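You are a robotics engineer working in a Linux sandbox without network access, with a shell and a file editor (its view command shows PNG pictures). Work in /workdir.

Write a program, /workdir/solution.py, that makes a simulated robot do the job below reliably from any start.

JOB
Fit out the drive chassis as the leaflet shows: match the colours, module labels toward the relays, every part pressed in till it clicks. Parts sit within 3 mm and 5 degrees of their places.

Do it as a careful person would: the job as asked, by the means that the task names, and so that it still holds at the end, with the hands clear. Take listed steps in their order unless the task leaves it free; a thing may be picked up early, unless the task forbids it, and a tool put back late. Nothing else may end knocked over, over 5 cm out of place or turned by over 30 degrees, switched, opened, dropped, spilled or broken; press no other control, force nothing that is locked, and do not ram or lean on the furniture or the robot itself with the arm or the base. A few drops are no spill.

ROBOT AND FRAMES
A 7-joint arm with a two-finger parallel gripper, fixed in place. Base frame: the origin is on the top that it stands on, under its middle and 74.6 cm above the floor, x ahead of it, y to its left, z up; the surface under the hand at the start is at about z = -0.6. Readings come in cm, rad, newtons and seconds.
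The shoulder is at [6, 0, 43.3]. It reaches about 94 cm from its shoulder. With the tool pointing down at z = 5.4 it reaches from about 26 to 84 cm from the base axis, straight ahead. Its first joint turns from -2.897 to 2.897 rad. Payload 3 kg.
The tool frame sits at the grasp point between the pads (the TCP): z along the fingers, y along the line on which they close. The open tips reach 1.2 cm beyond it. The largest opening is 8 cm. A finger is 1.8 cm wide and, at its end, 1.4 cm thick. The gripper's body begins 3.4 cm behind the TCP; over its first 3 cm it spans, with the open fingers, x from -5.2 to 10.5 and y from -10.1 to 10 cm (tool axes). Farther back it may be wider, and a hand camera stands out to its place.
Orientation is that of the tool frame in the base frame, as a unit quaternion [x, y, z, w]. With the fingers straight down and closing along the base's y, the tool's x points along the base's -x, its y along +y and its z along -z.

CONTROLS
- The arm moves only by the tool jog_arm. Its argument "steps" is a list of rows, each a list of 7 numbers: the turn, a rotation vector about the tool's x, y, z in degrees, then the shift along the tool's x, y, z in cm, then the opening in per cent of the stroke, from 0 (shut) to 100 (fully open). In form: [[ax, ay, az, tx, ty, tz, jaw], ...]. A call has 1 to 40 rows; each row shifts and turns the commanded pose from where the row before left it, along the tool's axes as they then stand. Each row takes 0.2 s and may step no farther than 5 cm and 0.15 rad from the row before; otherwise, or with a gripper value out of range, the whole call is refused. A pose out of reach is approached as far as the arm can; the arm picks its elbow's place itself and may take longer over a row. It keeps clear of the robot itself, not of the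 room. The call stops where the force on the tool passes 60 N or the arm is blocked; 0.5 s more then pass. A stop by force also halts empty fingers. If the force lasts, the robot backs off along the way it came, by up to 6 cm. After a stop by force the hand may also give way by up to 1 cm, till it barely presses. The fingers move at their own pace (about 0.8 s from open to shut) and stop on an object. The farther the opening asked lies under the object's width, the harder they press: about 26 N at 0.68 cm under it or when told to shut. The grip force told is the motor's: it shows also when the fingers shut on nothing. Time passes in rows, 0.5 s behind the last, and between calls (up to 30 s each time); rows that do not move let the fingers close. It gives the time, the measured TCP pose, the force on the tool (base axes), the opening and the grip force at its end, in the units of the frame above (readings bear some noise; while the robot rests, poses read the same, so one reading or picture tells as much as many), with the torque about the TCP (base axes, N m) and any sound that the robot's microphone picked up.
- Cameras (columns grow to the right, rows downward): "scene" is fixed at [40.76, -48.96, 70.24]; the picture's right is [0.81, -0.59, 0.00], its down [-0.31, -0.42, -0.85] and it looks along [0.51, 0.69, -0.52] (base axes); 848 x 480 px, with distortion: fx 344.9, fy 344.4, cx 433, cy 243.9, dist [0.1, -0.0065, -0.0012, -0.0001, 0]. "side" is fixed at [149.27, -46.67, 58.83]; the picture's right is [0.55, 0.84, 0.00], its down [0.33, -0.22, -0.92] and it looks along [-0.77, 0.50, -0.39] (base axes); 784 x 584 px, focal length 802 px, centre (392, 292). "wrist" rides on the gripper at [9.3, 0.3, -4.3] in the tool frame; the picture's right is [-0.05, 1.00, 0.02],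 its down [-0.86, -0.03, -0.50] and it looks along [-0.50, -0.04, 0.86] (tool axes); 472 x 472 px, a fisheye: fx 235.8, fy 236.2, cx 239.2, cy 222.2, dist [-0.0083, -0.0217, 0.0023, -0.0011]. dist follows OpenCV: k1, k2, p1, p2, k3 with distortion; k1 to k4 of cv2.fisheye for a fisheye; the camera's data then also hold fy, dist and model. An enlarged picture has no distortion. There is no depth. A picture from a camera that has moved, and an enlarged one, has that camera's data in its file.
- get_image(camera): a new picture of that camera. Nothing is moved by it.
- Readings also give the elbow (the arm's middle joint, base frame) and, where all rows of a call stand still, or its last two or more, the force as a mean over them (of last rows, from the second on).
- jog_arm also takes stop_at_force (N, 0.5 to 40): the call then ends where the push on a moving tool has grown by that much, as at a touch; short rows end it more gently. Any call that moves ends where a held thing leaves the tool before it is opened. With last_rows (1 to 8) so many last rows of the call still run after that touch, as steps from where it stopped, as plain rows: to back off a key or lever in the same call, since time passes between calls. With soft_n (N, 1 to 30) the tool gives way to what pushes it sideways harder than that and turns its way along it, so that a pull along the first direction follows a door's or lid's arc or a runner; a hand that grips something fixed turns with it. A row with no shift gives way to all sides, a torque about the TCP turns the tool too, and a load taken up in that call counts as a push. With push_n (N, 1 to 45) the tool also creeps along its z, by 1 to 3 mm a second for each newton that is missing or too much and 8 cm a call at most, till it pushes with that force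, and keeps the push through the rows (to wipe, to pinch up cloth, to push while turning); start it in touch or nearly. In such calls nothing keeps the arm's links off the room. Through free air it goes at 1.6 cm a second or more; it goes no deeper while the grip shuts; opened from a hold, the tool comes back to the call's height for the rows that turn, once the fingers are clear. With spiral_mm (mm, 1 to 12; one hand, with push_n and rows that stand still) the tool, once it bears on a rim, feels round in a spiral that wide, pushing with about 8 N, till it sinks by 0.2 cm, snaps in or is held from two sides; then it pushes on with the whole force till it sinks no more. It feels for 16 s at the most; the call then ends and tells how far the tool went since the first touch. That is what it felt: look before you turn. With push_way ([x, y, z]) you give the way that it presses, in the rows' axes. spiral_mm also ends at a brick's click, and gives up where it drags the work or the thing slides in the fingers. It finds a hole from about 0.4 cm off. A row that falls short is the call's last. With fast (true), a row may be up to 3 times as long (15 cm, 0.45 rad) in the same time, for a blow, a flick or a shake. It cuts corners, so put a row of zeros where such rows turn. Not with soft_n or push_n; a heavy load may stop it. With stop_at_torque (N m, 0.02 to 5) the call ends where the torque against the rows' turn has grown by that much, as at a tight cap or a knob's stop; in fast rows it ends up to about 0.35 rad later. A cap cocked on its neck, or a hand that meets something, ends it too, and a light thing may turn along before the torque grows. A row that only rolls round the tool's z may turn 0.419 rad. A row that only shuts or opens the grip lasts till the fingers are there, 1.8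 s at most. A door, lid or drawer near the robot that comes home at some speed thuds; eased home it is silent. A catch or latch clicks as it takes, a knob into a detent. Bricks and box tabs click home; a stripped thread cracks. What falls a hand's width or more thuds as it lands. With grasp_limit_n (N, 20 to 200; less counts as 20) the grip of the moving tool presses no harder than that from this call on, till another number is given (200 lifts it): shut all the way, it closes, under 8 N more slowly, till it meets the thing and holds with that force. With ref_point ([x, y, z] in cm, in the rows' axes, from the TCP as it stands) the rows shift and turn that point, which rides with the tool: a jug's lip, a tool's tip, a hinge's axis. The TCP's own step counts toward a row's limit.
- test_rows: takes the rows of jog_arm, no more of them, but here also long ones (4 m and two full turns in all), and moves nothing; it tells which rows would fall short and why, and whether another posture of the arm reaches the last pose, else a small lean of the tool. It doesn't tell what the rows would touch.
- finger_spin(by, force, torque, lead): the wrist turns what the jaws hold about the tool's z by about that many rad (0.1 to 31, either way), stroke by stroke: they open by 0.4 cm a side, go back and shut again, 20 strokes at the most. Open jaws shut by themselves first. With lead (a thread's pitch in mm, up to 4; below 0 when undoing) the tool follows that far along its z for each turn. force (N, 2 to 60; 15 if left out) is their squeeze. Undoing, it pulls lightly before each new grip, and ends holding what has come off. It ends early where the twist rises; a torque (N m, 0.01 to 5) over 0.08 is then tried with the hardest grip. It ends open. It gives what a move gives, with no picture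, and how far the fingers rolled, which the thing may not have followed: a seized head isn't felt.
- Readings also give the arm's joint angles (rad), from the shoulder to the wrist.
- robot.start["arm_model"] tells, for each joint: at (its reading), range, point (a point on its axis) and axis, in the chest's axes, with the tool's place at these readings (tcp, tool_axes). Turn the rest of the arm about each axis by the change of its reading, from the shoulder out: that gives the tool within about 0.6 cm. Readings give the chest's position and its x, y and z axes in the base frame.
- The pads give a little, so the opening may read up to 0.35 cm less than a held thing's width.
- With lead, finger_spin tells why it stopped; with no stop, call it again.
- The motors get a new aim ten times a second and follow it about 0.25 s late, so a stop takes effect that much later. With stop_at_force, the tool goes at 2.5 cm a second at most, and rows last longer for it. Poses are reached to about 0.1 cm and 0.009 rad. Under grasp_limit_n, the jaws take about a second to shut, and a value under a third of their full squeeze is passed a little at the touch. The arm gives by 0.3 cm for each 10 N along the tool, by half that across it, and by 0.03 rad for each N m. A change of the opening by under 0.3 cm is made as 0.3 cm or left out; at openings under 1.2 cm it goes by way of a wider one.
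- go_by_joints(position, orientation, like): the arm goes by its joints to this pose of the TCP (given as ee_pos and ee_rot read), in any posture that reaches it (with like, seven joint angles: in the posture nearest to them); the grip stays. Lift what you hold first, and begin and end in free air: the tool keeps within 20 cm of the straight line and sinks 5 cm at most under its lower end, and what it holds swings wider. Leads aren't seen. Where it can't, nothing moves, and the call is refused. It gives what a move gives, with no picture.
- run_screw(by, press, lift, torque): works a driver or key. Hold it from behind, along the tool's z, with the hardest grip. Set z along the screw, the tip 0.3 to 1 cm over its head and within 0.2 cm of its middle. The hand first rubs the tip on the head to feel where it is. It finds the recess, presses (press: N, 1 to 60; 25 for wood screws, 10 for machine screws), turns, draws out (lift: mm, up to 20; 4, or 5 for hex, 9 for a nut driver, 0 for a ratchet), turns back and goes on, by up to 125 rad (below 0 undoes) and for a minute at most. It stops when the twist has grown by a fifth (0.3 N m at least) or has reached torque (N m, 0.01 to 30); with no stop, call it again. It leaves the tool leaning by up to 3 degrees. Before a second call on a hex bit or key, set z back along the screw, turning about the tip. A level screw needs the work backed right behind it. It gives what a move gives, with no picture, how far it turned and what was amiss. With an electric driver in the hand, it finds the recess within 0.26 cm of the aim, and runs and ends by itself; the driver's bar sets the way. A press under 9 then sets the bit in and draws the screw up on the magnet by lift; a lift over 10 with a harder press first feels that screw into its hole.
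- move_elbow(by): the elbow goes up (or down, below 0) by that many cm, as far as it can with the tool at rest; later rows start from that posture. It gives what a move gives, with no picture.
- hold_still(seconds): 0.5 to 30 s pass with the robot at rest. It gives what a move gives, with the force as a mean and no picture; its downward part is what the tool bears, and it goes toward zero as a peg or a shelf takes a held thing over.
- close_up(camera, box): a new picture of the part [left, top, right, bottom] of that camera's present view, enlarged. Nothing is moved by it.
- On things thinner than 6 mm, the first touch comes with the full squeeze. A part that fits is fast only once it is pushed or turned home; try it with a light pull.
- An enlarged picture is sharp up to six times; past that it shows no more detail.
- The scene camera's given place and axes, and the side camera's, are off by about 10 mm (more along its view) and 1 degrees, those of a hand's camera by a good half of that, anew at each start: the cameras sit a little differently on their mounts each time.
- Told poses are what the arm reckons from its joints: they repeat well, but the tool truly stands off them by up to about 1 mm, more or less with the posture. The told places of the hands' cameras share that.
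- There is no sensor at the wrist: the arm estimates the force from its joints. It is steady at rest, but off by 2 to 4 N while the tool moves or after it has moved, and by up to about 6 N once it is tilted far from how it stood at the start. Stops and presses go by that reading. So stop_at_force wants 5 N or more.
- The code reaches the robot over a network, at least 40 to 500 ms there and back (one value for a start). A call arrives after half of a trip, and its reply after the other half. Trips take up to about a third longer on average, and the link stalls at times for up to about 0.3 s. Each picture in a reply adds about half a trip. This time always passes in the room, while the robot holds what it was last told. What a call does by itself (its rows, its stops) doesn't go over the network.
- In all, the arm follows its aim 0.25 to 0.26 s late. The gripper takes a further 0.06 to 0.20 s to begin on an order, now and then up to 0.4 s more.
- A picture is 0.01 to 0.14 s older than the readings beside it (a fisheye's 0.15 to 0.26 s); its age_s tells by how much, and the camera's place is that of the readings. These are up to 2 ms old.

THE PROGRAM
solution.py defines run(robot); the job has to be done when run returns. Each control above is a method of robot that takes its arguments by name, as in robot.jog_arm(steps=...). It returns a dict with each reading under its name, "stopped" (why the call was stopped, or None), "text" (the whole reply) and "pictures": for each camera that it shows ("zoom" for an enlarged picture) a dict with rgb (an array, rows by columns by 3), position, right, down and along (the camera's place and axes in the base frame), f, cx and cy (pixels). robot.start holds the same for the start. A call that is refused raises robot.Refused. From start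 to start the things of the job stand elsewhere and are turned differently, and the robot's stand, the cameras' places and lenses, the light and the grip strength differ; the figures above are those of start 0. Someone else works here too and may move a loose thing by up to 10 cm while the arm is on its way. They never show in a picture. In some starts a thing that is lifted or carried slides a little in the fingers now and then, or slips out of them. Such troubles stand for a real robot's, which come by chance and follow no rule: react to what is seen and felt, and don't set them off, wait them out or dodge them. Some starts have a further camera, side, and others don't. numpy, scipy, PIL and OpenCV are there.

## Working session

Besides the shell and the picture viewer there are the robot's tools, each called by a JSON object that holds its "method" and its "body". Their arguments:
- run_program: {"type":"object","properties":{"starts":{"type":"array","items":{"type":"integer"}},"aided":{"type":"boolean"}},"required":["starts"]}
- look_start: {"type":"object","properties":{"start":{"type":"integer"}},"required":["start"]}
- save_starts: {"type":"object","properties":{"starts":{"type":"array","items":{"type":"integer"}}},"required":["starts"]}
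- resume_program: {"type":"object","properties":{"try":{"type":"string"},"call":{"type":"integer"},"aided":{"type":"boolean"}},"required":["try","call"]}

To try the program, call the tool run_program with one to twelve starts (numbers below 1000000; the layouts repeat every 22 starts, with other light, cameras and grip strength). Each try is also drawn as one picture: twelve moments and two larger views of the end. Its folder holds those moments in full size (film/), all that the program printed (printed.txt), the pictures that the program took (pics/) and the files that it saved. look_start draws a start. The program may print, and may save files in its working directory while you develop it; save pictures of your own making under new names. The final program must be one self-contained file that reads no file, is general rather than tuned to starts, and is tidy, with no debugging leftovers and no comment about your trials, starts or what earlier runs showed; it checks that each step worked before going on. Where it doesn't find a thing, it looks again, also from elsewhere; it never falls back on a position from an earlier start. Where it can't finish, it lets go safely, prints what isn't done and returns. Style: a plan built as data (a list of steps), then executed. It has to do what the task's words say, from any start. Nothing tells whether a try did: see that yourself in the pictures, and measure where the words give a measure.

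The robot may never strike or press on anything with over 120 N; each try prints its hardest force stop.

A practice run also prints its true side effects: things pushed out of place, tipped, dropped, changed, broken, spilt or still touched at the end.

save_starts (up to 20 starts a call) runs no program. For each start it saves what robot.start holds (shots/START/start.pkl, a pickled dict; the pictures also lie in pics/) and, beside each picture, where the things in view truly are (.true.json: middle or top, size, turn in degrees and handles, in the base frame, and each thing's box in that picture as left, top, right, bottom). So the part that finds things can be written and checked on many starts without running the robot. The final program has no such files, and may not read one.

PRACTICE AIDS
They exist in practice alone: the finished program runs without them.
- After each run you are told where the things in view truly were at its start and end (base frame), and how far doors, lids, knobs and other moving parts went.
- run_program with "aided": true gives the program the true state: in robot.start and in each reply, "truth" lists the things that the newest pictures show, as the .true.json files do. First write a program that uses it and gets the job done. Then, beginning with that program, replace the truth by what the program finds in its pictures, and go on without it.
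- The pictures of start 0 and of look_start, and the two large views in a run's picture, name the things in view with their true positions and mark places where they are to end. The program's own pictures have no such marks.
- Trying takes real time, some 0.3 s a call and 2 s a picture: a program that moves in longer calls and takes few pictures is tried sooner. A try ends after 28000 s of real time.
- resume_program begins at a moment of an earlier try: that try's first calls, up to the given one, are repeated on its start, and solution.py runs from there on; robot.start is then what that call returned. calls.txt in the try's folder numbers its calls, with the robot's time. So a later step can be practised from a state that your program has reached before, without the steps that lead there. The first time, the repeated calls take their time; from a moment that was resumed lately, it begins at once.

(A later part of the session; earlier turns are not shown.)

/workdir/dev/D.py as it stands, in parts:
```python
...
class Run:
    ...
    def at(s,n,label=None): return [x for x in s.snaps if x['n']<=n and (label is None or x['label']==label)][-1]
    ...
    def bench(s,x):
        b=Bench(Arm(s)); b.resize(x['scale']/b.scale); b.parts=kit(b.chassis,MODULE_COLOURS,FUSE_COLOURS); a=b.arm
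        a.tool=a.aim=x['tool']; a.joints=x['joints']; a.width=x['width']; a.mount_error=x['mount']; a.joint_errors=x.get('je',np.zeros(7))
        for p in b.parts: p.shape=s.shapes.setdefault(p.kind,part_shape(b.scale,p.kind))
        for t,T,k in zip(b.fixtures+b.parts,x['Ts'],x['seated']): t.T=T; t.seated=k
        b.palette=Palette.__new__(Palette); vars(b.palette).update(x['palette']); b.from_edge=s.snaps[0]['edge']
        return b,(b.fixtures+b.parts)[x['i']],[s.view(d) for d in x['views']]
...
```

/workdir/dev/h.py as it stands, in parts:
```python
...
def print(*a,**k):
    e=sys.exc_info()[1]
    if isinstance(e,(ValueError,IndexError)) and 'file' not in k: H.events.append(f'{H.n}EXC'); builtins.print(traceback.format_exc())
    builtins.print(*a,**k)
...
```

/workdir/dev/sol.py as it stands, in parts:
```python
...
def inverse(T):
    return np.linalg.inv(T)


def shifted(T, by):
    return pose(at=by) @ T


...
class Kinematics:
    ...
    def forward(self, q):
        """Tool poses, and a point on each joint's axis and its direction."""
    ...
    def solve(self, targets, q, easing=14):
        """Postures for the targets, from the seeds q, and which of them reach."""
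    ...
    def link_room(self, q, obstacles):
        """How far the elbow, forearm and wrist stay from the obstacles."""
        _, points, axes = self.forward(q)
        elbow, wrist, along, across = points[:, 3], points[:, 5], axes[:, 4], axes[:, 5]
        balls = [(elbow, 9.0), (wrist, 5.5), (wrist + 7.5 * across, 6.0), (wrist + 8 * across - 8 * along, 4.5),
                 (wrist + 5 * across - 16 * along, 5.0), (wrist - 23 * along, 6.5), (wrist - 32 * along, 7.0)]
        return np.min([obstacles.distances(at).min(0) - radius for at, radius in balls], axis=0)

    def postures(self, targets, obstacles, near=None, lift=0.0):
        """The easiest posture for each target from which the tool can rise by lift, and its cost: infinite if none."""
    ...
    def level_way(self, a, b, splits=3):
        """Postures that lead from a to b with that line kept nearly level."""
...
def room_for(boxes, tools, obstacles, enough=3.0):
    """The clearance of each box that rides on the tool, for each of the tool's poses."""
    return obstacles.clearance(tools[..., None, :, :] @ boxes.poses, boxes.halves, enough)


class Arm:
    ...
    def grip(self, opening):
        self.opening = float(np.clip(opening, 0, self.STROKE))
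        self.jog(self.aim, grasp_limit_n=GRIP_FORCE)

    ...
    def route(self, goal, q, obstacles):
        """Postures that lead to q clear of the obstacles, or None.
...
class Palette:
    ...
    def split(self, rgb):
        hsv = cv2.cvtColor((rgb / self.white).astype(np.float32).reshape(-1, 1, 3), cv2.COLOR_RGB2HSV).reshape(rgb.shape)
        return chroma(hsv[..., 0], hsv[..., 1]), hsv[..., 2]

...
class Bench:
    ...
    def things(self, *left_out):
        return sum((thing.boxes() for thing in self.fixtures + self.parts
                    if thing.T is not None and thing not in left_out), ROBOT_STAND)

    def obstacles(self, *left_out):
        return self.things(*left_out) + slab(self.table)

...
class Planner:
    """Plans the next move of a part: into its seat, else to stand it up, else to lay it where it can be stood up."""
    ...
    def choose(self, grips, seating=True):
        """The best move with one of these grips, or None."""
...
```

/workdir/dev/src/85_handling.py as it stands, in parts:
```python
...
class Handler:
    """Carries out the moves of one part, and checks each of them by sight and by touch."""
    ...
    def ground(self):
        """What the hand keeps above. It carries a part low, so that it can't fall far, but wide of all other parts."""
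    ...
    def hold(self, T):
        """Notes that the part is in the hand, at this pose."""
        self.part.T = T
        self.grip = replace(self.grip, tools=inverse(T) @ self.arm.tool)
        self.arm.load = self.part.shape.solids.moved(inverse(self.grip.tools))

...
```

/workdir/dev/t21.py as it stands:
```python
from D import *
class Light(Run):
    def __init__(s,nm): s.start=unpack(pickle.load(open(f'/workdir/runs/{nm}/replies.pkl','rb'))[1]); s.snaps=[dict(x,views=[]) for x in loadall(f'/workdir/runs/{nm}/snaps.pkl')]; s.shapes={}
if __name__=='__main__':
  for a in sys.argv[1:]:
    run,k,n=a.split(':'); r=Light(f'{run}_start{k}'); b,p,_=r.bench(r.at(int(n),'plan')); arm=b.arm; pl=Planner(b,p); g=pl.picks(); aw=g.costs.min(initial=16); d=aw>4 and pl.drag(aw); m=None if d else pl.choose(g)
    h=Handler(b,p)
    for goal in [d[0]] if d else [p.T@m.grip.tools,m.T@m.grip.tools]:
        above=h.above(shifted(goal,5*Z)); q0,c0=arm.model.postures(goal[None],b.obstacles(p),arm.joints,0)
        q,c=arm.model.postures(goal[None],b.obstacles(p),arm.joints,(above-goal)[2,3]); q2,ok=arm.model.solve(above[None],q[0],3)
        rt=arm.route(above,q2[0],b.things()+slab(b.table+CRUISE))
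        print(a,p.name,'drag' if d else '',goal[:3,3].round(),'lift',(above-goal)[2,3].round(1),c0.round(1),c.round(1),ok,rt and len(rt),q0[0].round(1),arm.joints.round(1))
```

{"method": "run_program", "body": {"starts": [193,194,199,203,204,205,207,208,211,212,214,220], "aided": true}}

```text
start 193: the program ran to its end; ended at 1991 s after 1381 calls; force stops 0; side effects: none; picture: runs/025_start193/film.png
truly, at the start (base frame, cm): drive chassis middle [38.8, 39.9, 2.0], turned -57.0 degrees; white power module middle [56.5, 7.4, 1.0], turned 123.0 degrees; orange drive module middle [60.9, 32.4, 1.9], turned -118.0 degrees; yellow drive module middle [70.6, 19.6, 1.0], turned 166.0 degrees; teal drive module middle [42.4, 6.3, 1.0], turned -145.0 degrees; white terminal plug middle [35.5, 62.6, 0.6], turned 107.0 degrees; orange terminal plug middle [32.7, 66.3, 0.6], turned 48.0 degrees; yellow terminal plug middle [13.5, 68.6, 0.6], turned -72.0 degrees; teal terminal plug middle [31.2, 73.1, 0.6], turned -45.0 degrees; plug-in relay middle [24.0, 55.7, 2.9], turned -51.0 degrees; plug-in relay middle [16.9, 64.4, 2.9], turned 125.0 degrees; plug-in relay middle [17.9, 50.7, 2.9], turned -51.0 degrees; red flat fuse middle [24.0, 47.7, 0.3], turned -28.0 degrees; blue flat fuse middle [19.4, 44.4, 0.3], turned -48.0 degrees; clock battery middle [8.7, 59.5, 3.2], turned 170.0 degrees; drive chassis leaflet middle [13.8, 22.8, 13.1], turned 133.0 degrees
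truly, at the end (base frame, cm): drive chassis middle [38.8, 39.9, 2.0], turned -57.0 degrees; white power module middle [37.4, 48.2, 4.3], turned -57.0 degrees; orange drive module middle [40.2, 43.9, 4.3], turned -57.0 degrees; yellow drive module middle [43.0, 39.5, 4.3], turned -57.0 degrees; teal drive module middle [45.8, 35.1, 4.3], turned -57.0 degrees; white terminal plug middle [38.4, 48.9, 7.7], turned 123.0 degrees; orange terminal plug middle [41.2, 44.5, 7.7], turned 123.0 degrees; yellow terminal plug middle [44.0, 40.1, 7.7], turned -57.0 degrees; teal terminal plug middle [46.9, 35.8, 7.7], turned -57.0 degrees; plug-in relay middle [30.5, 44.5, 3.4], turned -57.0 degrees; plug-in relay middle [34.7, 37.9, 3.4], turned 123.0 degrees; plug-in relay middle [32.6, 41.2, 3.4], turned -57.0 degrees; red flat fuse middle [36.7, 35.0, 3.0], turned -57.0 degrees; blue flat fuse middle [38.2, 32.6, 2.9], turned -57.0 degrees; clock battery middle [39.9, 30.0, 2.9], turned 171.0 degrees
1381 1850 ++++++++++++++ 410:lie where it did 433s 489:lie where it did 782s

start 194: the program ran to its end; ended at 1878 s after 1431 calls; force stops 0; side effects: none; picture: runs/025_start194/film.png
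truly, at the start (base frame, cm): drive chassis middle [45.7, 37.4, 1.8], turned -138.0 degrees; white power module middle [40.5, 7.7, 1.3], turned 33.0 degrees; orange drive module middle [56.9, 24.7, 0.8], turned -61.0 degrees; yellow drive module middle [66.2, 9.8, 3.7], turned 120.0 degrees; teal drive module middle [46.4, 19.2, 0.8], turned 104.0 degrees; white terminal plug middle [40.5, 64.7, 0.3], turned -23.0 degrees; orange terminal plug middle [45.0, 56.7, 0.3], turned -13.0 degrees; yellow terminal plug middle [23.8, 59.4, 2.0], turned 135.0 degrees; teal terminal plug middle [31.5, 72.5, 0.3], turned -137.0 degrees; plug-in relay middle [28.3, 55.5, 2.8], turned -41.0 degrees; plug-in relay middle [19.4, 63.4, 2.8], turned -41.0 degrees; plug-in relay middle [22.8, 49.2, 2.8], turned -41.0 degrees; red flat fuse middle [11.3, 67.6, 0.0], turned 118.0 degrees; blue flat fuse middle [28.4, 44.4, 0.0], turned 35.0 degrees; clock battery middle [11.7, 58.6, 3.2], turned -13.0 degrees; chassis module board middle [58.8, 10.4, 0.5], turned 120.0 degrees
truly, at the end (base frame, cm): drive chassis middle [45.7, 37.4, 1.8], turned -138.0 degrees; white power module middle [54.3, 40.3, 4.3], turned -138.0 degrees; orange drive module middle [50.2, 36.5, 4.3], turned -138.0 degrees; yellow drive module middle [46.0, 32.9, 4.3], turned -138.0 degrees; teal drive module middle [41.9, 29.1, 4.3], turned -138.0 degrees; white terminal plug middle [55.2, 39.3, 7.9], turned 42.0 degrees; orange terminal plug middle [51.0, 35.6, 7.9], turned -138.0 degrees; yellow terminal plug middle [46.9, 31.9, 7.9], turned 42.0 degrees; teal terminal plug middle [42.8, 28.2, 7.9], turned -138.0 degrees; plug-in relay middle [49.2, 46.9, 3.3], turned -138.0 degrees; plug-in relay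 middle [46.1, 44.1, 3.3], turned 42.0 degrees; plug-in relay middle [43.0, 41.3, 3.3], turned 42.0 degrees; red flat fuse middle [40.1, 38.8, 2.8], turned -138.0 degrees; blue flat fuse middle [38.0, 36.8, 2.8], turned 42.0 degrees; clock battery middle [35.4, 34.5, 2.8], turned 174.0 degrees
1431 1788 ++++++++++++++ 843s 1014s 1206:r in the fingers 1280:it has moved 1383:n't where it was

start 199: the program ran to its end; ended at 1851 s after 1443 calls; force stops 0; side effects: none; picture: runs/025_start199/film.png
truly, at the start (base frame, cm): drive chassis middle [56.5, 22.2, 1.7], turned 154.0 degrees; white power module middle [44.9, -13.5, 0.7], turned 125.0 degrees; orange drive module middle [70.2, 4.9, 2.4], turned -80.0 degrees; yellow drive module middle [67.0, -11.2, 3.5], turned 101.0 degrees; teal drive module middle [42.5, -4.1, 0.7], turned 118.0 degrees; white terminal plug middle [63.0, 52.1, 0.2], turned -141.0 degrees; orange terminal plug middle [55.4, 54.0, 1.9], turned 99.0 degrees; yellow terminal plug middle [49.8, 46.8, 1.9], turned -77.0 degrees; teal terminal plug middle [65.2, 45.0, 0.2], turned 129.0 degrees; plug-in relay middle [51.1, 41.2, 2.6], turned -77.0 degrees; plug-in relay middle [48.4, 52.4, 2.6], turned -77.0 degrees; plug-in relay middle [37.7, 32.7, 0.5], turned 178.0 degrees; red flat fuse middle [33.3, 55.9, -0.1], turned -66.0 degrees; blue flat fuse middle [42.1, 44.0, 2.0], turned -77.0 degrees; clock battery middle [38.0, 53.1, 3.0], turned -34.0 degrees; chassis module board middle [60.4, -8.4, 0.4], turned 101.0 degrees
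truly, at the end (base frame, cm): drive chassis middle [56.5, 22.2, 1.7], turned 154.0 degrees; white power module middle [62.2, 15.6, 4.1], turned 154.0 degrees; orange drive module middle [57.4, 17.9, 4.1], turned 154.0 degrees; yellow drive module middle [52.6, 20.3, 4.1], turned 154.0 degrees; teal drive module middle [47.8, 22.6, 4.1], turned 154.0 degrees; white terminal plug middle [61.7, 14.5, 7.6], turned 154.0 degrees; orange terminal plug middle [56.8, 16.8, 7.6], turned 154.0 degrees; yellow terminal plug middle [52.0, 19.1, 7.6], turned -26.0 degrees; teal terminal plug middle [47.2, 21.5, 7.6], turned -27.0 degrees; plug-in relay middle [59.0, 26.0, 3.1], turned -26.0 degrees; plug-in relay middle [62.6, 24.3, 3.1], turned -26.0 degrees; plug-in relay middle [66.2, 22.5, 3.1], turned 155.0 degrees; red flat fuse middle [55.8, 27.6, 2.7], turned 154.0 degrees; blue flat fuse middle [53.2, 28.9, 2.6], turned -27.0 degrees; clock battery middle [50.2, 30.3, 2.6], turned 1.0 degrees; chassis module board middle [60.6, -8.3, 0.4], turned 100.0 degrees
1443 1785 ++++++++++++++ 498s 646s 965s

start 203: the program ran to its end; ended at 1777 s after 1238 calls; force stops 3, the hardest at 60 N; side effects: none; picture: runs/025_start203/film.png
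truly, at the start (base frame, cm): drive chassis middle [57.1, 26.4, 1.7], turned 22.0 degrees; white power module middle [37.6, -10.1, 0.7], turned 16.0 degrees; orange drive module middle [73.7, 8.3, 0.7], turned 96.0 degrees; yellow drive module middle [63.8, -4.1, 3.6], turned 102.0 degrees; teal drive module middle [49.4, -18.4, 0.7], turned -158.0 degrees; white terminal plug middle [60.0, 59.8, 0.2], turned -136.0 degrees; orange terminal plug middle [63.5, 52.2, 0.2], turned 71.0 degrees; yellow terminal plug middle [48.7, 47.4, 1.9], turned -78.0 degrees; teal terminal plug middle [66.0, 47.5, 0.7], turned 36.0 degrees; plug-in relay middle [49.9, 41.5, 2.7], turned -73.0 degrees; plug-in relay middle [47.5, 53.2, 2.7], turned -78.0 degrees; plug-in relay middle [41.7, 39.8, 2.7], turned -78.0 degrees; red flat fuse middle [30.4, 44.8, -0.1], turned 133.0 degrees; blue flat fuse middle [40.7, 44.7, 2.0], turned -78.0 degrees; clock battery middle [39.7, 50.7, 3.0], turned 23.0 degrees; chassis plug board middle [47.3, 47.1, 0.4], turned 102.0 degrees
truly, at the end (base frame, cm): drive chassis middle [57.1, 26.4, 1.7], turned 22.0 degrees; white power module middle [48.0, 26.6, 4.2], turned 22.0 degrees; orange drive module middle [53.2, 28.7, 4.2], turned 22.0 degrees; yellow drive module middle [58.4, 30.8, 4.2], turned 22.0 degrees; teal drive module middle [63.5, 32.9, 4.2], turned 22.0 degrees; white terminal plug middle [47.5, 27.8, 7.8], turned 23.0 degrees; orange terminal plug middle [52.7, 29.9, 7.8], turned 22.0 degrees; yellow terminal plug middle [57.9, 32.0, 7.8], turned 22.0 degrees; teal terminal plug middle [63.0, 34.1, 7.8], turned -157.0 degrees; plug-in relay middle [54.6, 20.2, 3.2], turned -158.0 degrees; plug-in relay middle [50.7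, 18.6, 3.2], turned 22.0 degrees; plug-in relay middle [58.4, 21.8, 3.2], turned 22.0 degrees; red flat fuse middle [61.9, 23.2, 2.7], turned -157.0 degrees; blue flat fuse middle [64.7, 24.4, 2.7], turned -157.0 degrees; clock battery middle [67.8, 25.7, 2.7], turned 10.0 degrees; chassis module board middle [56.9, -1.3, 0.4], turned 102.0 degrees
1238 1773 ++++++++++++++ 210s 212:t in the fingers 521s 1190:n't where it was

start 204: the program ran to its end; ended at 1815 s after 1289 calls; force stops 0; side effects: none; picture: runs/025_start204/film.png
truly, at the start (base frame, cm): drive chassis middle [48.5, 33.2, 2.2], turned 116.0 degrees; white power module middle [57.0, 0.5, 4.0], turned 138.0 degrees; orange drive module middle [67.7, 21.7, 1.2], turned -52.0 degrees; yellow drive module middle [66.2, -3.0, 1.2], turned -67.0 degrees; teal drive module middle [48.4, -6.1, 1.2], turned -139.0 degrees; white terminal plug middle [40.5, 56.1, 2.4], turned 124.0 degrees; orange terminal plug middle [29.4, 63.3, 0.8], turned -163.0 degrees; yellow terminal plug middle [34.2, 52.5, 2.4], turned -60.0 degrees; teal terminal plug middle [50.4, 56.2, 0.8], turned -144.0 degrees; plug-in relay middle [37.1, 47.5, 3.2], turned 115.0 degrees; plug-in relay middle [31.3, 57.5, 3.2], turned -60.0 degrees; plug-in relay middle [23.4, 39.6, 1.0], turned -57.0 degrees; red flat fuse middle [13.5, 57.5, 0.5], turned -46.0 degrees; blue flat fuse middle [18.2, 47.9, 0.5], turned -145.0 degrees; clock battery middle [21.1, 54.1, 3.5], turned -75.0 degrees; chassis module board middle [57.9, 7.6, 0.9], turned 138.0 degrees
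truly, at the end (base frame, cm): drive chassis middle [48.5, 33.2, 2.2], turned 116.0 degrees; white power module middle [48.9, 24.4, 4.6], turned 116.0 degrees; orange drive module middle [46.6, 29.3, 4.6], turned 116.0 degrees; yellow drive module middle [44.2, 34.1, 4.6], turned 116.0 degrees; teal drive module middle [41.8, 38.9, 4.6], turned 116.0 degrees; white terminal plug middle [47.8, 23.9, 8.1], turned -64.0 degrees; orange terminal plug middle [45.4, 28.7, 8.1], turned -64.0 degrees; yellow terminal plug middle [43.1, 33.6, 8.1], turned -65.0 degrees; teal terminal plug middle [40.7, 38.4, 8.1], turned 116.0 degrees; plug-in relay middle [52.9, 34.7, 3.6], turned -64.0 degrees; plug-in relay middle [56.4, 27.4, 3.6], turned 116.0 degrees; plug-in relay middle [54.6, 31.1, 3.6], turned -64.0 degrees; red flat fuse middle [51.3, 38.0, 3.2], turned -64.0 degrees; blue flat fuse middle [50.0, 40.6, 3.2], turned 116.0 degrees; clock battery middle [48.6, 43.5, 3.2], turned -95.0 degrees
1289 1733 ++++++++++++++ 613:lie where it did 1242:n't where it was

start 205: the program ran to its end; ended at 1641 s after 1225 calls; force stops 0; side effects: none; picture: runs/025_start205/film.png
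truly, at the start (base frame, cm): drive chassis middle [46.8, 37.7, 1.7], turned -144.0 degrees; white power module middle [47.0, 14.7, 3.5], turned 127.0 degrees; orange drive module middle [67.7, 26.6, 0.7], turned 115.0 degrees; yellow drive module middle [61.3, 15.5, 3.5], turned 127.0 degrees; teal drive module middle [51.8, 8.3, 3.5], turned 127.0 degrees; white terminal plug middle [41.8, 59.6, 0.2], turned -23.0 degrees; orange terminal plug middle [36.8, 68.9, 0.2], turned 140.0 degrees; yellow terminal plug middle [26.9, 56.6, 1.9], turned -55.0 degrees; teal terminal plug middle [38.6, 63.1, 0.2], turned -26.0 degrees; plug-in relay middle [30.3, 51.9, 2.6], turned -55.0 degrees; plug-in relay middle [18.9, 64.5, 0.5], turned -145.0 degrees; plug-in relay middle [23.6, 47.2, 2.6], turned 131.0 degrees; red flat fuse middle [8.9, 55.1, 0.0], turned 26.0 degrees; blue flat fuse middle [30.8, 44.7, 0.0], turned 32.0 degrees; clock battery middle [14.4, 57.1, 3.0], turned -117.0 degrees; chassis plug board middle [25.8, 55.8, 0.4], turned 125.0 degrees
truly, at the end (base frame, cm): drive chassis middle [46.8, 37.7, 1.7], turned -144.0 degrees; white power module middle [55.3, 39.7, 4.1], turned -144.0 degrees; orange drive module middle [51.0, 36.5, 4.1], turned -144.0 degrees; yellow drive module middle [46.6, 33.4, 4.1], turned -144.0 degrees; teal drive module middle [42.3, 30.2, 4.1], turned -144.0 degrees; white terminal plug middle [56.1, 38.6, 7.6], turned 36.0 degrees; orange terminal plug middle [51.7, 35.5, 7.6], turned 36.0 degrees; yellow terminal plug middle [47.3, 32.4, 7.6], turned 36.0 degrees; teal terminal plug middle [43.0, 29.2, 7.6], turned 36.0 degrees; plug-in relay middle [47.8, 44.2, 3.1], turned 36.0 degrees; plug-in relay middle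 [51.1, 46.5, 3.1], turned -144.0 degrees; plug-in relay middle [44.5, 41.8, 3.1], turned -144.0 degrees; red flat fuse middle [41.6, 39.7, 2.7], turned -144.0 degrees; blue flat fuse middle [39.3, 38.0, 2.6], turned -144.0 degrees; clock battery middle [36.6, 36.1, 2.6], turned 54.0 degrees
1225 1596 ++++++++++++++ 613:lie where it did 1177:n't where it was

start 207: the program ran to its end; ended at 1914 s after 1366 calls; force stops 0; side effects: none; picture: runs/025_start207/film.png
truly, at the start (base frame, cm): drive chassis middle [37.0, 47.0, 1.6], turned 133.0 degrees; white power module middle [46.6, 25.6, 3.5], turned 127.0 degrees; orange drive module middle [56.3, 32.8, 3.5], turned 127.0 degrees; yellow drive module middle [50.9, 39.7, 2.4], turned -49.0 degrees; teal drive module middle [51.5, 19.1, 3.5], turned 127.0 degrees; white terminal plug middle [28.3, 71.9, 0.2], turned 65.0 degrees; orange terminal plug middle [24.6, 76.4, 0.2], turned 91.0 degrees; yellow terminal plug middle [15.2, 62.0, 1.9], turned -39.0 degrees; teal terminal plug middle [24.3, 64.0, 1.9], turned -39.0 degrees; plug-in relay middle [24.6, 54.4, 0.4], turned 8.0 degrees; plug-in relay middle [10.7, 65.6, 2.6], turned -39.0 degrees; plug-in relay middle [14.6, 51.9, 2.6], turned -39.0 degrees; red flat fuse middle [7.4, 57.7, 1.9], turned 142.0 degrees; blue flat fuse middle [1.4, 52.8, -0.1], turned -29.0 degrees; clock battery middle [4.9, 59.2, 2.9], turned -73.0 degrees; drive chassis leaflet middle [15.5, 26.1, 12.6], turned 140.0 degrees
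truly, at the end (base frame, cm): drive chassis middle [37.0, 47.0, 1.6], turned 133.0 degrees; white power module middle [40.0, 38.7, 4.0], turned 133.0 degrees; orange drive module middle [36.3, 42.7, 4.0], turned 133.0 degrees; yellow drive module middle [32.6, 46.6, 4.0], turned 133.0 degrees; teal drive module middle [28.9, 50.6, 4.0], turned 133.0 degrees; white terminal plug middle [39.1, 37.8, 7.6], turned 133.0 degrees; orange terminal plug middle [35.4, 41.8, 7.6], turned -47.0 degrees; yellow terminal plug middle [31.7, 45.7, 7.6], turned -47.0 degrees; teal terminal plug middle [28.0, 49.7, 7.6], turned 133.0 degrees; plug-in relay middle [40.8, 49.8, 3.1], turned 133.0 degrees; plug-in relay middle [46.4, 43.8, 3.1], turned 133.0 degrees; plug-in relay middle [43.6, 46.8, 3.1], turned -47.0 degrees; red flat fuse middle [38.3, 52.4, 2.6], turned 133.0 degrees; blue flat fuse middle [36.3, 54.6, 2.6], turned 132.0 degrees; clock battery middle [34.1, 57.0, 2.6], turned 136.0 degrees
1366 1827 ++++++++++++++ 526s 892s 1076:it has moved 1253:n't where it was 1296:ack in its place 1318:n't where it was

start 208: the program ran to its end; ended at 1649 s after 1194 calls; force stops 0; side effects: none; picture: runs/025_start208/film.png
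truly, at the start (base frame, cm): drive chassis middle [56.8, 9.5, 2.1], turned 95.0 degrees; white power module middle [46.5, -31.2, 1.1], turned 90.0 degrees; orange drive module middle [68.9, -10.6, 1.1], turned -68.0 degrees; yellow drive module middle [59.3, -19.6, 4.0], turned 94.0 degrees; teal drive module middle [36.4, -22.3, 1.1], turned -4.0 degrees; white terminal plug middle [67.5, 33.7, 0.6], turned 78.0 degrees; orange terminal plug middle [59.4, 46.6, 0.6], turned 47.0 degrees; yellow terminal plug middle [51.8, 46.3, 0.6], turned -87.0 degrees; teal terminal plug middle [66.2, 37.6, 0.6], turned 72.0 degrees; plug-in relay middle [51.8, 28.0, 3.1], turned -86.0 degrees; plug-in relay middle [51.0, 39.9, 3.1], turned -86.0 degrees; plug-in relay middle [36.1, 44.7, 0.9], turned 36.0 degrees; red flat fuse middle [42.8, 48.5, 0.3], turned -17.0 degrees; blue flat fuse middle [42.7, 36.9, 2.4], turned -86.0 degrees; clock battery middle [44.5, 40.6, 3.5], turned -7.0 degrees; chassis module board middle [52.8, -15.8, 0.8], turned 94.0 degrees
truly, at the end (base frame, cm): drive chassis middle [56.8, 9.5, 2.1], turned 95.0 degrees; white power module middle [54.0, 0.9, 4.6], turned 95.0 degrees; orange drive module middle [53.5, 6.4, 4.6], turned 95.0 degrees; yellow drive module middle [53.0, 12.0, 4.6], turned 95.0 degrees; teal drive module middle [52.5, 17.5, 4.6], turned 95.0 degrees; white terminal plug middle [52.8, 0.7, 8.3], turned -85.0 degrees; orange terminal plug middle [52.2, 6.3, 8.3], turned -85.0 degrees; yellow terminal plug middle [51.7, 11.9, 8.3], turned -85.0 degrees; teal terminal plug middle [51.2, 17.4, 8.3], turned -85.0 degrees; plug-in relay middle [61.6, 9.4, 3.6], turned -85.0 degrees; plug-in relay middle [62.0, 5.2,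 3.6], turned -85.0 degrees; plug-in relay middle [62.4, 1.0, 3.6], turned 95.0 degrees; red flat fuse middle [61.3, 13.1, 3.1], turned 95.0 degrees; blue flat fuse middle [61.0, 16.1, 3.1], turned -85.0 degrees; clock battery middle [60.7, 19.5, 3.1], turned -20.0 degrees; chassis module board middle [53.0, -15.8, 0.8], turned 99.0 degrees
1194 1593 ++++++++++++++

start 211: the program ran to its end; ended at 2205 s after 1321 calls; force stops 0; side effects: none; picture: runs/025_start211/film.png
truly, at the start (base frame, cm): drive chassis middle [55.2, 4.1, 1.5], turned 115.0 degrees; white power module middle [48.0, -29.7, 3.4], turned 108.0 degrees; orange drive module middle [66.2, -11.3, 2.4], turned 96.0 degrees; yellow drive module middle [68.7, -35.2, 0.5], turned 97.0 degrees; teal drive module middle [33.4, -24.2, 0.5], turned -151.0 degrees; white terminal plug middle [66.1, 23.8, 0.0], turned 157.0 degrees; orange terminal plug middle [62.3, 41.8, 0.0], turned 69.0 degrees; yellow terminal plug middle [53.0, 29.9, 1.7], turned -91.0 degrees; teal terminal plug middle [60.4, 23.9, 1.7], turned -90.0 degrees; plug-in relay middle [52.9, 24.0, 2.5], turned -90.0 degrees; plug-in relay middle [51.4, 41.5, 0.3], turned 179.0 degrees; plug-in relay middle [40.6, 41.5, 0.3], turned -179.0 degrees; red flat fuse middle [36.0, 33.9, -0.3], turned 3.0 degrees; blue flat fuse middle [44.6, 28.9, 1.8], turned -90.0 degrees; clock battery middle [44.9, 39.1, 2.8], turned 51.0 degrees; chassis plug board middle [51.5, 29.9, 0.2], turned 90.0 degrees
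truly, at the end (base frame, cm): drive chassis middle [55.2, 4.1, 1.5], turned 115.0 degrees; white power module middle [55.4, -4.9, 3.9], turned 115.0 degrees; orange drive module middle [53.1, 0.1, 3.9], turned 115.0 degrees; yellow drive module middle [50.8, 5.2, 3.9], turned 115.0 degrees; teal drive module middle [48.5, 10.2, 3.9], turned 114.0 degrees; white terminal plug middle [54.2, -5.4, 7.6], turned -65.0 degrees; orange terminal plug middle [51.9, -0.4, 7.6], turned 115.0 degrees; yellow terminal plug middle [49.6, 4.6, 7.6], turned -65.0 degrees; teal terminal plug middle [47.3, 9.7, 7.6], turned 115.0 degrees; plug-in relay middle [59.7, 5.6, 3.0], turned -65.0 degrees; plug-in relay middle [61.5, 1.8, 3.0], turned 115.0 degrees; plug-in relay middle [63.2, -2.0, 3.0], turned -65.0 degrees; red flat fuse middle [58.2, 9.0, 2.5], turned 114.0 degrees; blue flat fuse middle [57.0, 11.7, 2.5], turned 115.0 degrees; clock battery middle [55.5, 14.7, 2.5], turned 75.0 degrees
1321 1991 ++++++++++++++ 877:lie where it did 963: can't get there 965: can't get there 966: can't get there 1005: can't get there 1007: can't get there

start 212: the program ran to its end; ended at 1944 s after 1296 calls; force stops 0; side effects: none; picture: runs/025_start212/film.png
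truly, at the start (base frame, cm): drive chassis middle [57.8, 26.9, 2.1], turned 29.0 degrees; white power module middle [41.4, -9.9, 1.1], turned 42.0 degrees; orange drive module middle [71.7, 6.2, 1.1], turned -100.0 degrees; yellow drive module middle [63.1, -4.1, 3.9], turned 102.0 degrees; teal drive module middle [49.7, 1.4, 3.9], turned 102.0 degrees; white terminal plug middle [62.3, 57.6, 0.7], turned 173.0 degrees; orange terminal plug middle [57.4, 61.8, 0.7], turned 5.0 degrees; yellow terminal plug middle [46.7, 51.6, 2.3], turned -76.0 degrees; teal terminal plug middle [59.2, 53.3, 0.7], turned 3.0 degrees; plug-in relay middle [46.8, 38.3, 0.9], turned -86.0 degrees; plug-in relay middle [45.3, 57.2, 3.1], turned -76.0 degrees; plug-in relay middle [31.4, 46.7, 0.9], turned 112.0 degrees; red flat fuse middle [40.9, 64.5, 0.4], turned -26.0 degrees; blue flat fuse middle [39.0, 48.7, 2.4], turned -76.0 degrees; clock battery middle [37.5, 57.7, 3.4], turned -40.0 degrees; chassis module board middle [56.4, -1.3, 0.9], turned 102.0 degrees
truly, at the end (base frame, cm): drive chassis middle [57.8, 26.9, 2.1], turned 29.0 degrees; white power module middle [49.0, 26.0, 4.5], turned 29.0 degrees; orange drive module middle [53.7, 28.6, 4.5], turned 29.0 degrees; yellow drive module middle [58.4, 31.2, 4.5], turned 29.0 degrees; teal drive module middle [63.1, 33.9, 4.5], turned 29.0 degrees; white terminal plug middle [48.4, 27.0, 8.0], turned 29.0 degrees; orange terminal plug middle [53.1, 29.7, 8.0], turned 29.0 degrees; yellow terminal plug middle [57.8, 32.3, 8.0], turned -152.0 degrees; teal terminal plug middle [62.5, 34.9, 8.0], turned 29.0 degrees; plug-in relay middle [59.5, 22.5, 3.6], turned -152.0 degrees; plug-in relay middle [52.4, 18.6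, 3.7], turned 29.0 degrees; plug-in relay middle [56.0, 20.6, 3.6], turned -151.0 degrees; red flat fuse middle [62.7, 24.4, 3.1], turned 29.0 degrees; blue flat fuse middle [65.2, 25.7, 3.1], turned -151.0 degrees; clock battery middle [68.1, 27.4, 3.1], turned 88.0 degrees; chassis module board middle [56.5, -1.3, 0.9], turned 102.0 degrees
1296 1803 ++++++++++++++ 537:lie where it did 1092:r in the fingers

start 214: the program ran to its end; ended at 2720 s after 2027 calls; force stops 2, the hardest at 69 N; side effects: none; picture: runs/025_start214/film.png
truly, at the start (base frame, cm): drive chassis middle [43.5, 38.7, 1.3], turned -133.0 degrees; white power module middle [50.0, 16.8, 3.2], turned 133.0 degrees; orange drive module middle [71.3, 12.7, 0.4], turned -22.0 degrees; yellow drive module middle [67.2, 34.4, 0.4], turned 158.0 degrees; teal drive module middle [55.5, 10.9, 3.2], turned 133.0 degrees; white terminal plug middle [31.9, 71.1, -0.1], turned -134.0 degrees; orange terminal plug middle [41.9, 63.2, -0.1], turned -104.0 degrees; yellow terminal plug middle [26.2, 56.9, 1.6], turned -50.0 degrees; teal terminal plug middle [43.4, 58.9, -0.1], turned 123.0 degrees; plug-in relay middle [30.0, 52.5, 2.3], turned -55.0 degrees; plug-in relay middle [22.5, 61.3, 2.3], turned -50.0 degrees; plug-in relay middle [9.7, 57.8, 0.2], turned -141.0 degrees; red flat fuse middle [15.2, 45.3, -0.4], turned 134.0 degrees; blue flat fuse middle [27.5, 43.2, -0.4], turned 40.0 degrees; clock battery middle [17.7, 56.0, 2.7], turned 102.0 degrees; chassis plug board middle [25.1, 55.9, 0.1], turned 130.0 degrees
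truly, at the end (base frame, cm): drive chassis middle [43.5, 38.7, 1.3], turned -133.0 degrees; white power module middle [51.7, 42.3, 3.8], turned -133.0 degrees; orange drive module middle [48.0, 38.3, 3.8], turned -133.0 degrees; yellow drive module middle [44.2, 34.3, 3.8], turned -133.0 degrees; teal drive module middle [40.5, 30.3, 3.8], turned -133.0 degrees; white terminal plug middle [52.6, 41.4, 7.3], turned -133.0 degrees; orange terminal plug middle [48.9, 37.5, 7.3], turned -133.0 degrees; yellow terminal plug middle [45.2, 33.5, 7.3], turned 47.0 degrees; teal terminal plug middle [41.5, 29.5, 7.4], turned -132.0 degrees; plug-in relay middle [40.5, 42.3, 2.8], turned 47.0 degrees; plug-in relay middle [43.3, 45.3, 2.8], turned 47.0 degrees; plug-in relay middle [46.0, 48.3, 2.8], turned -133.0 degrees; red flat fuse middle [38.0, 39.5, 2.3], turned 48.0 degrees; blue flat fuse middle [36.1, 37.4, 2.3], turned -133.0 degrees; clock battery middle [33.8, 35.0, 2.3], turned 92.0 degrees
2027 2489 ++++++++++++++ 660s 799:n't where it was 807:n't where it was 892:n't where it was 900:n't where it was 987:n't where it was 994:n't where it was 1078:n't where it was 1087:n't where it was 1170:n't where it was 1177:n't where it was 1701:it has moved 1979:n't where it was

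start 220: the program ran to its end; ended at 2583 s after 1896 calls; force stops 0; side effects: none; picture: runs/025_start220/film.png
truly, at the start (base frame, cm): drive chassis middle [50.7, 13.8, 1.6], turned 103.0 degrees; white power module middle [11.6, 34.8, 0.6], turned -64.0 degrees; orange drive module middle [31.3, 6.9, 0.6], turned 32.0 degrees; yellow drive module middle [34.8, 18.3, 0.6], turned 162.0 degrees; teal drive module middle [30.3, 38.1, 0.6], turned -67.0 degrees; white terminal plug middle [65.1, 0.9, 0.1], turned -105.0 degrees; orange terminal plug middle [79.7, 4.0, 1.8], turned -7.0 degrees; yellow terminal plug middle [64.1, 18.6, 0.1], turned -146.0 degrees; teal terminal plug middle [73.6, -1.3, 0.1], turned 140.0 degrees; plug-in relay middle [87.6, 13.8, 0.4], turned 105.0 degrees; plug-in relay middle [80.9, 11.1, 2.6], turned 171.0 degrees; plug-in relay middle [79.6, 29.2, 0.4], turned -130.0 degrees; red flat fuse middle [71.8, 29.7, -0.1], turned 170.0 degrees; blue flat fuse middle [67.9, 30.6, -0.1], turned -97.0 degrees; clock battery middle [82.5, 21.2, 2.9], turned -165.0 degrees
truly, at the end (base frame, cm): drive chassis middle [50.7, 13.8, 1.6], turned 103.0 degrees; white power module middle [49.3, 5.1, 4.0], turned 103.0 degrees; orange drive module middle [48.0, 10.4, 4.0], turned 103.0 degrees; yellow drive module middle [46.8, 15.6, 4.0], turned 103.0 degrees; teal drive module middle [45.5, 20.9, 4.0], turned 103.0 degrees; white terminal plug middle [48.0, 4.8, 7.5], turned 102.0 degrees; orange terminal plug middle [46.8, 10.1, 7.6], turned -77.0 degrees; yellow terminal plug middle [45.6, 15.3, 7.5], turned 103.0 degrees; teal terminal plug middle [44.3, 20.6, 7.5], turned 103.0 degrees; plug-in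 relay middle [55.4, 14.3, 3.1], turned -77.0 degrees; plug-in relay middle [57.3, 6.4, 3.1], turned -76.0 degrees; plug-in relay middle [56.3, 10.3, 3.1], turned 104.0 degrees; red flat fuse middle [54.6, 17.9, 2.6], turned -77.0 degrees; blue flat fuse middle [53.9, 20.7, 2.6], turned 104.0 degrees; clock battery middle [53.1, 23.9, 2.6], turned 50.0 degrees
1896 2325 ++++++++++++++ 523: can't get there 525: can't get there 526: can't get there 566: can't get there 568: can't get there 569: can't get there 608: can't get there 610: can't get there 611: can't get there 651: can't get there 653: can't get there 654: can't get there 1447: can't get there 1449: can't get there 1450
```

```bash
cd /workdir/dev && export OMP_NUM_THREADS=1 OPENBLAS_NUM_THREADS=1; cp -r src src_025; python3 chk.py 025 | cut -c1-200; for k in 214 220 211; do echo == $k; grep -E "SETBACK|PLAN|refit" /workdir/runs/025_start$k/log.txt | grep -B2 -E "SETBACK the" | cut -c1-140 | head -24; done; grep -h -E "TRAY" /workdir/runs/025_start207/log.txt
```

```text
025_start193 scale 0.929 twist -0.2 worst xy 0.09 z -0.05..0.07 yaw 0
025_start194 scale 0.994 twist -0.1 worst xy 0.13 z -0.04..0.03 yaw 0
025_start199 scale 0.954 twist 0.0 worst xy 0.08 z -0.09..0.04 yaw 1
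025_start203 scale 0.997 twist 0.4 worst xy 0.18 z -0.12..0.03 yaw 1
025_start204 scale 0.962 twist -0.0 worst xy 0.09 z -0.05..0.06 yaw 1
025_start205 scale 0.958 twist -0.2 worst xy 0.10 z -0.06..0.04 yaw 0
025_start207 scale 0.969 twist -0.0 worst xy 0.08 z -0.05..0.05 yaw 1
025_start208 scale 0.998 twist 0.2 worst xy 0.10 z -0.02..0.04 yaw 0
025_start211 scale 0.989 twist -0.4 worst xy 0.09 z -0.10..0.04 yaw 1
025_start212 scale 0.963 twist 0.2 worst xy 0.10 z -0.05..0.15 yaw 1
025_start214 scale 0.972 twist 0.2 worst xy 0.13 z -0.00..0.10 yaw 1
025_start220 scale 0.965 twist 0.3 worst xy 0.13 z -0.06..0.06 yaw 1
== 214
[750] PLAN yellow plug y-30/+60 o1.6 w3.11>stand:8 tcp[-1.08  0.    0.68] to[60.   11.5   2.34] 1052
[780] PLAN yellow plug x+0/+0 o1.6 w1.56>seat:1 tcp[0.   0.   1.35] to[45.11 33.44  7.33] 1080
[799] SETBACK the yellow module isn't where it was
[801] PLAN yellow plug x+0/+0 o1.6 w1.56>seat:2 tcp[ 0.02 -0.03  1.23] to[45.11 33.44  7.33] 1099
[807] SETBACK the yellow module isn't where it was
[870]   refit module tray 0.98 d[0.01 0.01 0.01] r[ 0.  0. -0.]
[876] PLAN yellow plug y+0/+0 o1.6 w3.11>seat:4 tcp[-0.    0.    1.35] to[45.11 33.44  7.33] 1164
[892] SETBACK the yellow module isn't where it was
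[894] PLAN yellow plug y+0/-1 o1.6 w3.11>seat:7 tcp[-0.02  0.01  1.63] to[45.11 33.44  7.33] 1180
[900] SETBACK the yellow module isn't where it was
[964]   refit module tray 0.99 d[ 0.    0.01 -0.01] r[-0.  0.  0.]
[970] PLAN yellow plug x+14/+15 o1.6 w1.56>seat:5 tcp[ 0.   -0.08  1.34] to[45.11 33.44  7.33] 1248
[987] SETBACK the yellow module isn't where it was
[989] PLAN yellow plug x+15/+15 o1.6 w1.56>seat:6 tcp[0.03 0.02 1.37] to[45.11 33.44  7.33] 1266
[994] SETBACK the yellow module isn't where it was
[1056]   refit module tray 0.99 d[ 0.02 -0.01  0.01] r[-0.  0. -0.]
[1062] PLAN yellow plug x-15/-15 o1.6 w1.56>seat:6 tcp[0.   0.08 1.34] to[45.11 33.44  7.33] 1338
[1078] SETBACK the yellow module isn't where it was
[1080] PLAN yellow plug x-15/-15 o1.6 w1.56>seat:7 tcp[0.02 0.07 1.31] to[45.11 33.44  7.33] 1355
[1087] SETBACK the yellow module isn't where it was
[1148]   refit module tray 1.0 d[ 0.03  0.   -0.  ] r[-0.  0.  0.]
[1154] PLAN yellow plug y+15/+14 o1.6 w3.11>seat:7 tcp[0.08 0.   1.34] to[45.11 33.44  7.33] 1431
[1170] SETBACK the yellow module isn't where it was
[1172] PLAN yellow plug y+15/+15 o1.6 w3.11>seat:12 tcp[0.12 0.03 1.31] to[45.11 33.44  7.33] 1453
== 220
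[493]   refit chassis 0.92 d[-0.01 -0.    0.01] r[-0. -0.  0.]
[509] PLAN teal module y+52/-37 o1.6 w6.19>stand:8 tcp[1.31 0.   2.63] to[ 57.   -12.5    2.31] 776
[523] SETBACK the arm can't get there
[525] PLAN teal module y+52/-37 o1.6 w6.19>stand:9 tcp[1.33 0.01 2.75] to[ 57.   -12.5    2.31] 794
[525] SETBACK the arm can't get there
[526] SETBACK the arm can't get there
[542]   refit module tray 1.0 d[-0.01  0.02  0.  ] r[-0.  0.  0.]
[552] PLAN teal module y+52/-37 o1.6 w6.19>stand:9 tcp[1.31 0.   2.63] to[ 57.   -12.5    2.31] 822
[566] SETBACK the arm can't get there
[568] PLAN teal module y+52/-37 o1.6 w6.19>stand:9 tcp[1.32 0.03 2.65] to[ 57.   -12.5    2.31] 841
[568] SETBACK the arm can't get there
[569] SETBACK the arm can't get there
[585]   refit module tray 1.0 d[-0.01 -0.02  0.01] r[0. 0. 0.]
[594] PLAN teal module y+52/-37 o1.6 w6.19>stand:9 tcp[1.31 0.   2.63] to[ 57.   -12.5    2.31] 869
[608] SETBACK the arm can't get there
[610] PLAN teal module y+52/-37 o1.6 w6.19>stand:9 tcp[1.2  0.04 2.69] to[ 66.   -14.     2.31] 885
[610] SETBACK the arm can't get there
[611] SETBACK the arm can't get there
[627]   refit module tray 0.99 d[ 0.01  0.   -0.02] r[-0.  0. -0.]
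[637] PLAN teal module y+52/-37 o1.6 w6.19>stand:10 tcp[1.31 0.   2.63] to[ 66.   -14.     2.31] 911
[651] SETBACK the arm can't get there
[653] PLAN teal module y+52/-37 o1.6 w6.19>stand:10 tcp[1.37 0.03 2.6 ] to[ 66.   -14.     2.31] 927
[653] SETBACK the arm can't get there
[654] SETBACK the arm can't get there
== 211
[889]   refit plug tray 0.99 d[0.01 0.01 0.01] r[-0.  0.  0.]
[950] PLAN red fuse y-33/+52 o1.6 w2.97>slot:13 tcp[1.11 0.   1.34] to[53.   29.89  1.76] 1479
[963] SETBACK the arm can't get there
[965] PLAN red fuse y-33/+52 o1.6 w2.97>slot:13 tcp[ 1.11 -0.01  1.3 ] to[60.44 35.81  1.76] 1499
[965] SETBACK the arm can't get there
[966] SETBACK the arm can't get there
[983]   refit plug tray 1.0 d[-0.02 -0.01  0.  ] r[-0. -0. -0.]
[989] PLAN red fuse y-33/+52 o1.6 w2.97>slot:14 tcp[1.11 0.   1.34] to[60.38 23.92  1.77] 1536
[1005] SETBACK the arm can't get there
[1007] PLAN red fuse y-33/+52 o1.6 w2.97>slot:14 tcp[1.13 0.02 1.38] to[52.98 29.88  1.77] 1560
[1007] SETBACK the arm can't get there
[1165] FORCED TRAY module tray [ 2.25 -3.9   0.  ]
[1188] TRAY OFF [ 1.97 -3.33  0.04]
[1209] TRAY BACK [ 0.61 -0.66  0.05]
[1209] FORCED TRAY plug tray [-3.9   2.25  0.  ]
[1231] TRAY OFF [-3.63  2.07  0.04]
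[1361] TRAY BACK [-1.77  1.67  0.05]
```

```bash
cd /workdir/dev && export OMP_NUM_THREADS=1 OPENBLAS_NUM_THREADS=1; W=110 ./lg 025_start220 516 527 'truth'; W=110 ./lg 025_start211 957 966 'truth'; cat > t41.py <<'EOF'
from t21 import *
for a in sys.argv[1:]:
    run,k,n=a.split(':'); r=Light(f'{run}_start{k}'); b,p,_=r.bench(r.at(int(n),'plan')); arm=b.arm; h=Handler(b,p); arm.opening=0
    g=Planner(b,p).grips; t=inverse(p.T)@arm.tool; h.grip=g[np.abs(g.tools-t).reshape(-1,16).sum(1).argmin()]; h.hold(p.T)
    m=Planner(b,p).choose(h.grip[None]); goal=m.T@h.grip.tools
    above=h.above(shifted(goal,5*Z)); q,c=arm.model.postures(goal[None],b.obstacles(p),arm.joints,(above-goal)[2,3]); q2,ok=arm.model.solve(above[None],q[0],3)
    ob=b.things(p)+h.ground(); rt=arm.route(above,q2[0],ob)
    print(a,p.name,goal[:3,3].round(),'lift',(above-goal)[2,3].round(1),c.round(1),ok,rt and len(rt),q2[0].round(1),arm.joints.round(1))
    for qq in (arm.joints,q2[0]): print(room_for(h.riders,arm.model.forward(qq[None])[0],ob).min(),arm.model.link_room(qq[None],ob),arm.model.link_room(qq[None],b.things(p)))
EOF
python3 t41.py 025:220:525 025:211:965 025:220:1449
```

```text
[516] sight 0.98 d[ 0.01 -0.03 0.02] r[0. 0. 0.]
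[517] . jog 15 12 [28.58 40.1 3.92] F [3. 0. 3.] w 7.83 0 
[518] sight 0.99 d[-0.01 0. -0.04] r[0. 0. 0.]
[519] . jog 2 [28.58 40.12 3.55] F [ 3. -0. 3.] w 7.83 0 
[520] . jog 7 8 [28.56 40.18 1.89] F [4. 0. 3.] w 7.83 0 
[521] . jog 1 [28.56 40.19 1.87] F [4. 0. 3.] w 6.19 23 
[522] . jog 6 [28.55 40.13 3.9 ] F [ 3. -0. -1.] w 6.16 22 
[523] . jog 3 [28.58 40.1 6.96] F [ 4. -0. -1.] w 6.16 22 
[523] SETBACK the arm can't get there
teal module: the arm can't get there
[524] . hol 0 [28.56 40.11 6.93] F [ 4. -0. -1.] w 6.16 22 
[525] measure 0.98 d[0.03 0.02 0.02] r[-0.1 -0.1 -0. ] [30.37 37.97 5.62] up[ 1. -0. -0.01]
[525] PLAN teal module y+52/-37 o1.6 w6.19>stand:9 tcp[1.33 0.01 2.75] to[ 57. -12.5 2.31] 794
[525] SETBACK the arm can't get there
teal module: the arm can't get there
[526] . hol 0 [28.56 40.12 6.93] F [ 4. -0. -1.] w 6.16 22 
[526] SETBACK the arm can't get there
[527] . hol 0 [28.56 40.12 6.93] F [ 4. -0. -1.] w 6.16 22 
[957] . jog 18 12 [33.27 39.64 2.3 ] F [-0. -0. 1.] w 4.52 0 
[958] sight 0.97 d[ 0. 0. -0.] r[-0. 0. -0.]
[959] . jog 2 [33.25 39.67 1.98] F [-0. -0. 0.] w 4.52 0 
[960] . jog 5 8 [33.3 39.6 0.82] F [0. 0. 0.] w 4.52 0 
[961] . jog 1 [33.29 39.6 0.82] F [0. 0. 0.] w 2.89 24 
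[962] . jog 5 [33.28 39.62 2.78] F [ 0. -1. -0.] w 2.89 23 
[963] . jog 5 [33.23 39.57 7.78] F [-1. 1. 0.] w 2.89 24 
[963] SETBACK the arm can't get there
red fuse: the arm can't get there
[964] . hol 0 [33.26 39.58 7.78] F [-1. 1. 0.] w 2.89 24 
[965] measure 0.93 d[-0.02 0.01 0.01] r[ 0. -0.1 -0. ] [34.46 39.84 6.59] up[1. 0. 0.07]
[965] PLAN red fuse y-33/+52 o1.6 w2.97>slot:13 tcp[ 1.11 -0.01 1.3 ] to[60.44 35.81 1.76] 1499
[965] SETBACK the arm can't get there
red fuse: the arm can't get there
[966] . hol 0 [33.26 39.58 7.78] F [-1. 1. 1.] w 2.89 23 
[966] SETBACK the arm can't get there
025:220:525 teal module [ 58. -13.   5.] lift 5.0 [0.4] [ True] None [-0.3  0.9  0.   1.6  0.1  1.3 -3. ] [ 1.4  0.8 -0.1  2.  -0.8  1.1 -0.3]
1.2875153490724203 [8.319] [8.319]
1.9999978794205449 [12.762] [12.762]
025:211:965 red fuse [53. 31.  3.] lift 6.0 [0.6] [ True] None [ 0.8  1.  -0.1  1.5 -0.5  1.4 -0.5] [ 1.4  0.7 -0.4  2.2 -2.   0.2 -3.4]
1.5711884699807372 [4.196] [4.196]
1.7632703849128752 [8.753] [8.753]
025:220:1449 teal module [ 61. -13.   5.] lift 5.0 [0.4] [ True] None [-0.3  0.9  0.   1.5  0.1  1.4 -3. ] [ 1.4  0.8 -0.1  2.  -0.8  1.1 -0.3]
0.9366702068624498 [8.279] [8.279]
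1.9999979090195197 [13.35] [13.35]
```

```bash
cd /workdir/dev && export OMP_NUM_THREADS=1 OPENBLAS_NUM_THREADS=1; cat >> t41.py <<'EOF'
    up=shifted(arm.tool,np.outer(np.arange(0,30,2),Z)); print(' up',room_for(h.riders,up,ob).min(1).round(1))
    qs=arm.model.solve(up,arm.joints,3)[0]; print(' link',arm.model.link_room(qs,ob).round(1))
    print(' leg',np.round([room_for(h.riders,arm.model.forward(np.linspace(arm.joints,q_,30))[0],ob).min() for q_ in qs],1))
    for rise in (1,3,6,11,18,26):
        top=max(arm.tool[2,3],above[2,3])+rise
        f=arm.model.solve(shifted(arm.tool,Z*(top-arm.tool[2,3]))[None],arm.joints,3)[0][0]; l=arm.model.solve(shifted(above,Z*(top-above[2,3]))[None],q2[0],3)[0][0]
        w=[f]+arm.model.level_way(f,l); Q=np.concatenate([np.linspace(a_,b_,30) for a_,b_ in zip(w,w[1:])])
        print('  ',rise,len(w),room_for(h.riders,arm.model.forward(Q)[0],ob).min().round(1),arm.model.link_room(Q,ob).min().round(1),end=';')
    print()
EOF
python3 t41.py 025:220:525 025:211:965
```

```text
025:220:525 teal module [ 58. -13.   5.] lift 5.0 [0.4] [ True] None [-0.3  0.9  0.   1.6  0.1  1.3 -3. ] [ 1.4  0.8 -0.1  2.  -0.8  1.1 -0.3]
1.2875153490724203 [8.319] [8.319]
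1.9999978794205449 [12.762] [12.762]
 up [1.3 0.6 0.7 1.2 1.7 2.2 2.8 3.  3.  3.  3.  3.  3.  3.  3. ]
 link [ 8.4  8.3  8.3  8.4  8.6  8.8  9.   9.4  9.7 10.1 10.5 10.9 11.3 11.7 12.1]
 leg [1.3 0.6 0.6 0.6 0.6 0.6 0.6 0.6 0.6 0.6 0.6 0.6 0.6 0.5 0.5]
   1 5 -2.0 7.8;   3 5 -1.2 8.1;   6 5 0.1 8.6;   11 5 2.4 9.4;   18 5 3.0 10.7;   26 5 3.0 11.9;
025:211:965 red fuse [53. 31.  3.] lift 6.0 [0.6] [ True] None [ 0.8  1.  -0.1  1.5 -0.5  1.4 -0.5] [ 1.4  0.7 -0.4  2.2 -2.   0.2 -3.4]
1.5711884699807372 [4.196] [4.196]
1.7632703849128752 [8.753] [8.753]
 up [1.7 3.  3.  3.  3.  2.9 3.  3.  3.  3.  3.  3.  3.  3.  3. ]
 link [ 4.4  4.5  4.5  5.8  7.   8.1  9.3 10.  10.1  9.9  9.9 10.2 10.6 11.2 11.8]
 leg [1.6 1.6 1.6 1.6 1.6 1.6 1.6 1.4 1.2 1.3 1.6 1.6 1.6 1.6 1.6]
   1 5 -1.6 1.2;   3 6 -1.6 1.0;   6 6 -4.0 -2.7;   11 5 -2.6 -2.1;   18 5 -1.6 -0.1;   26 5 -0.7 2.9;
```

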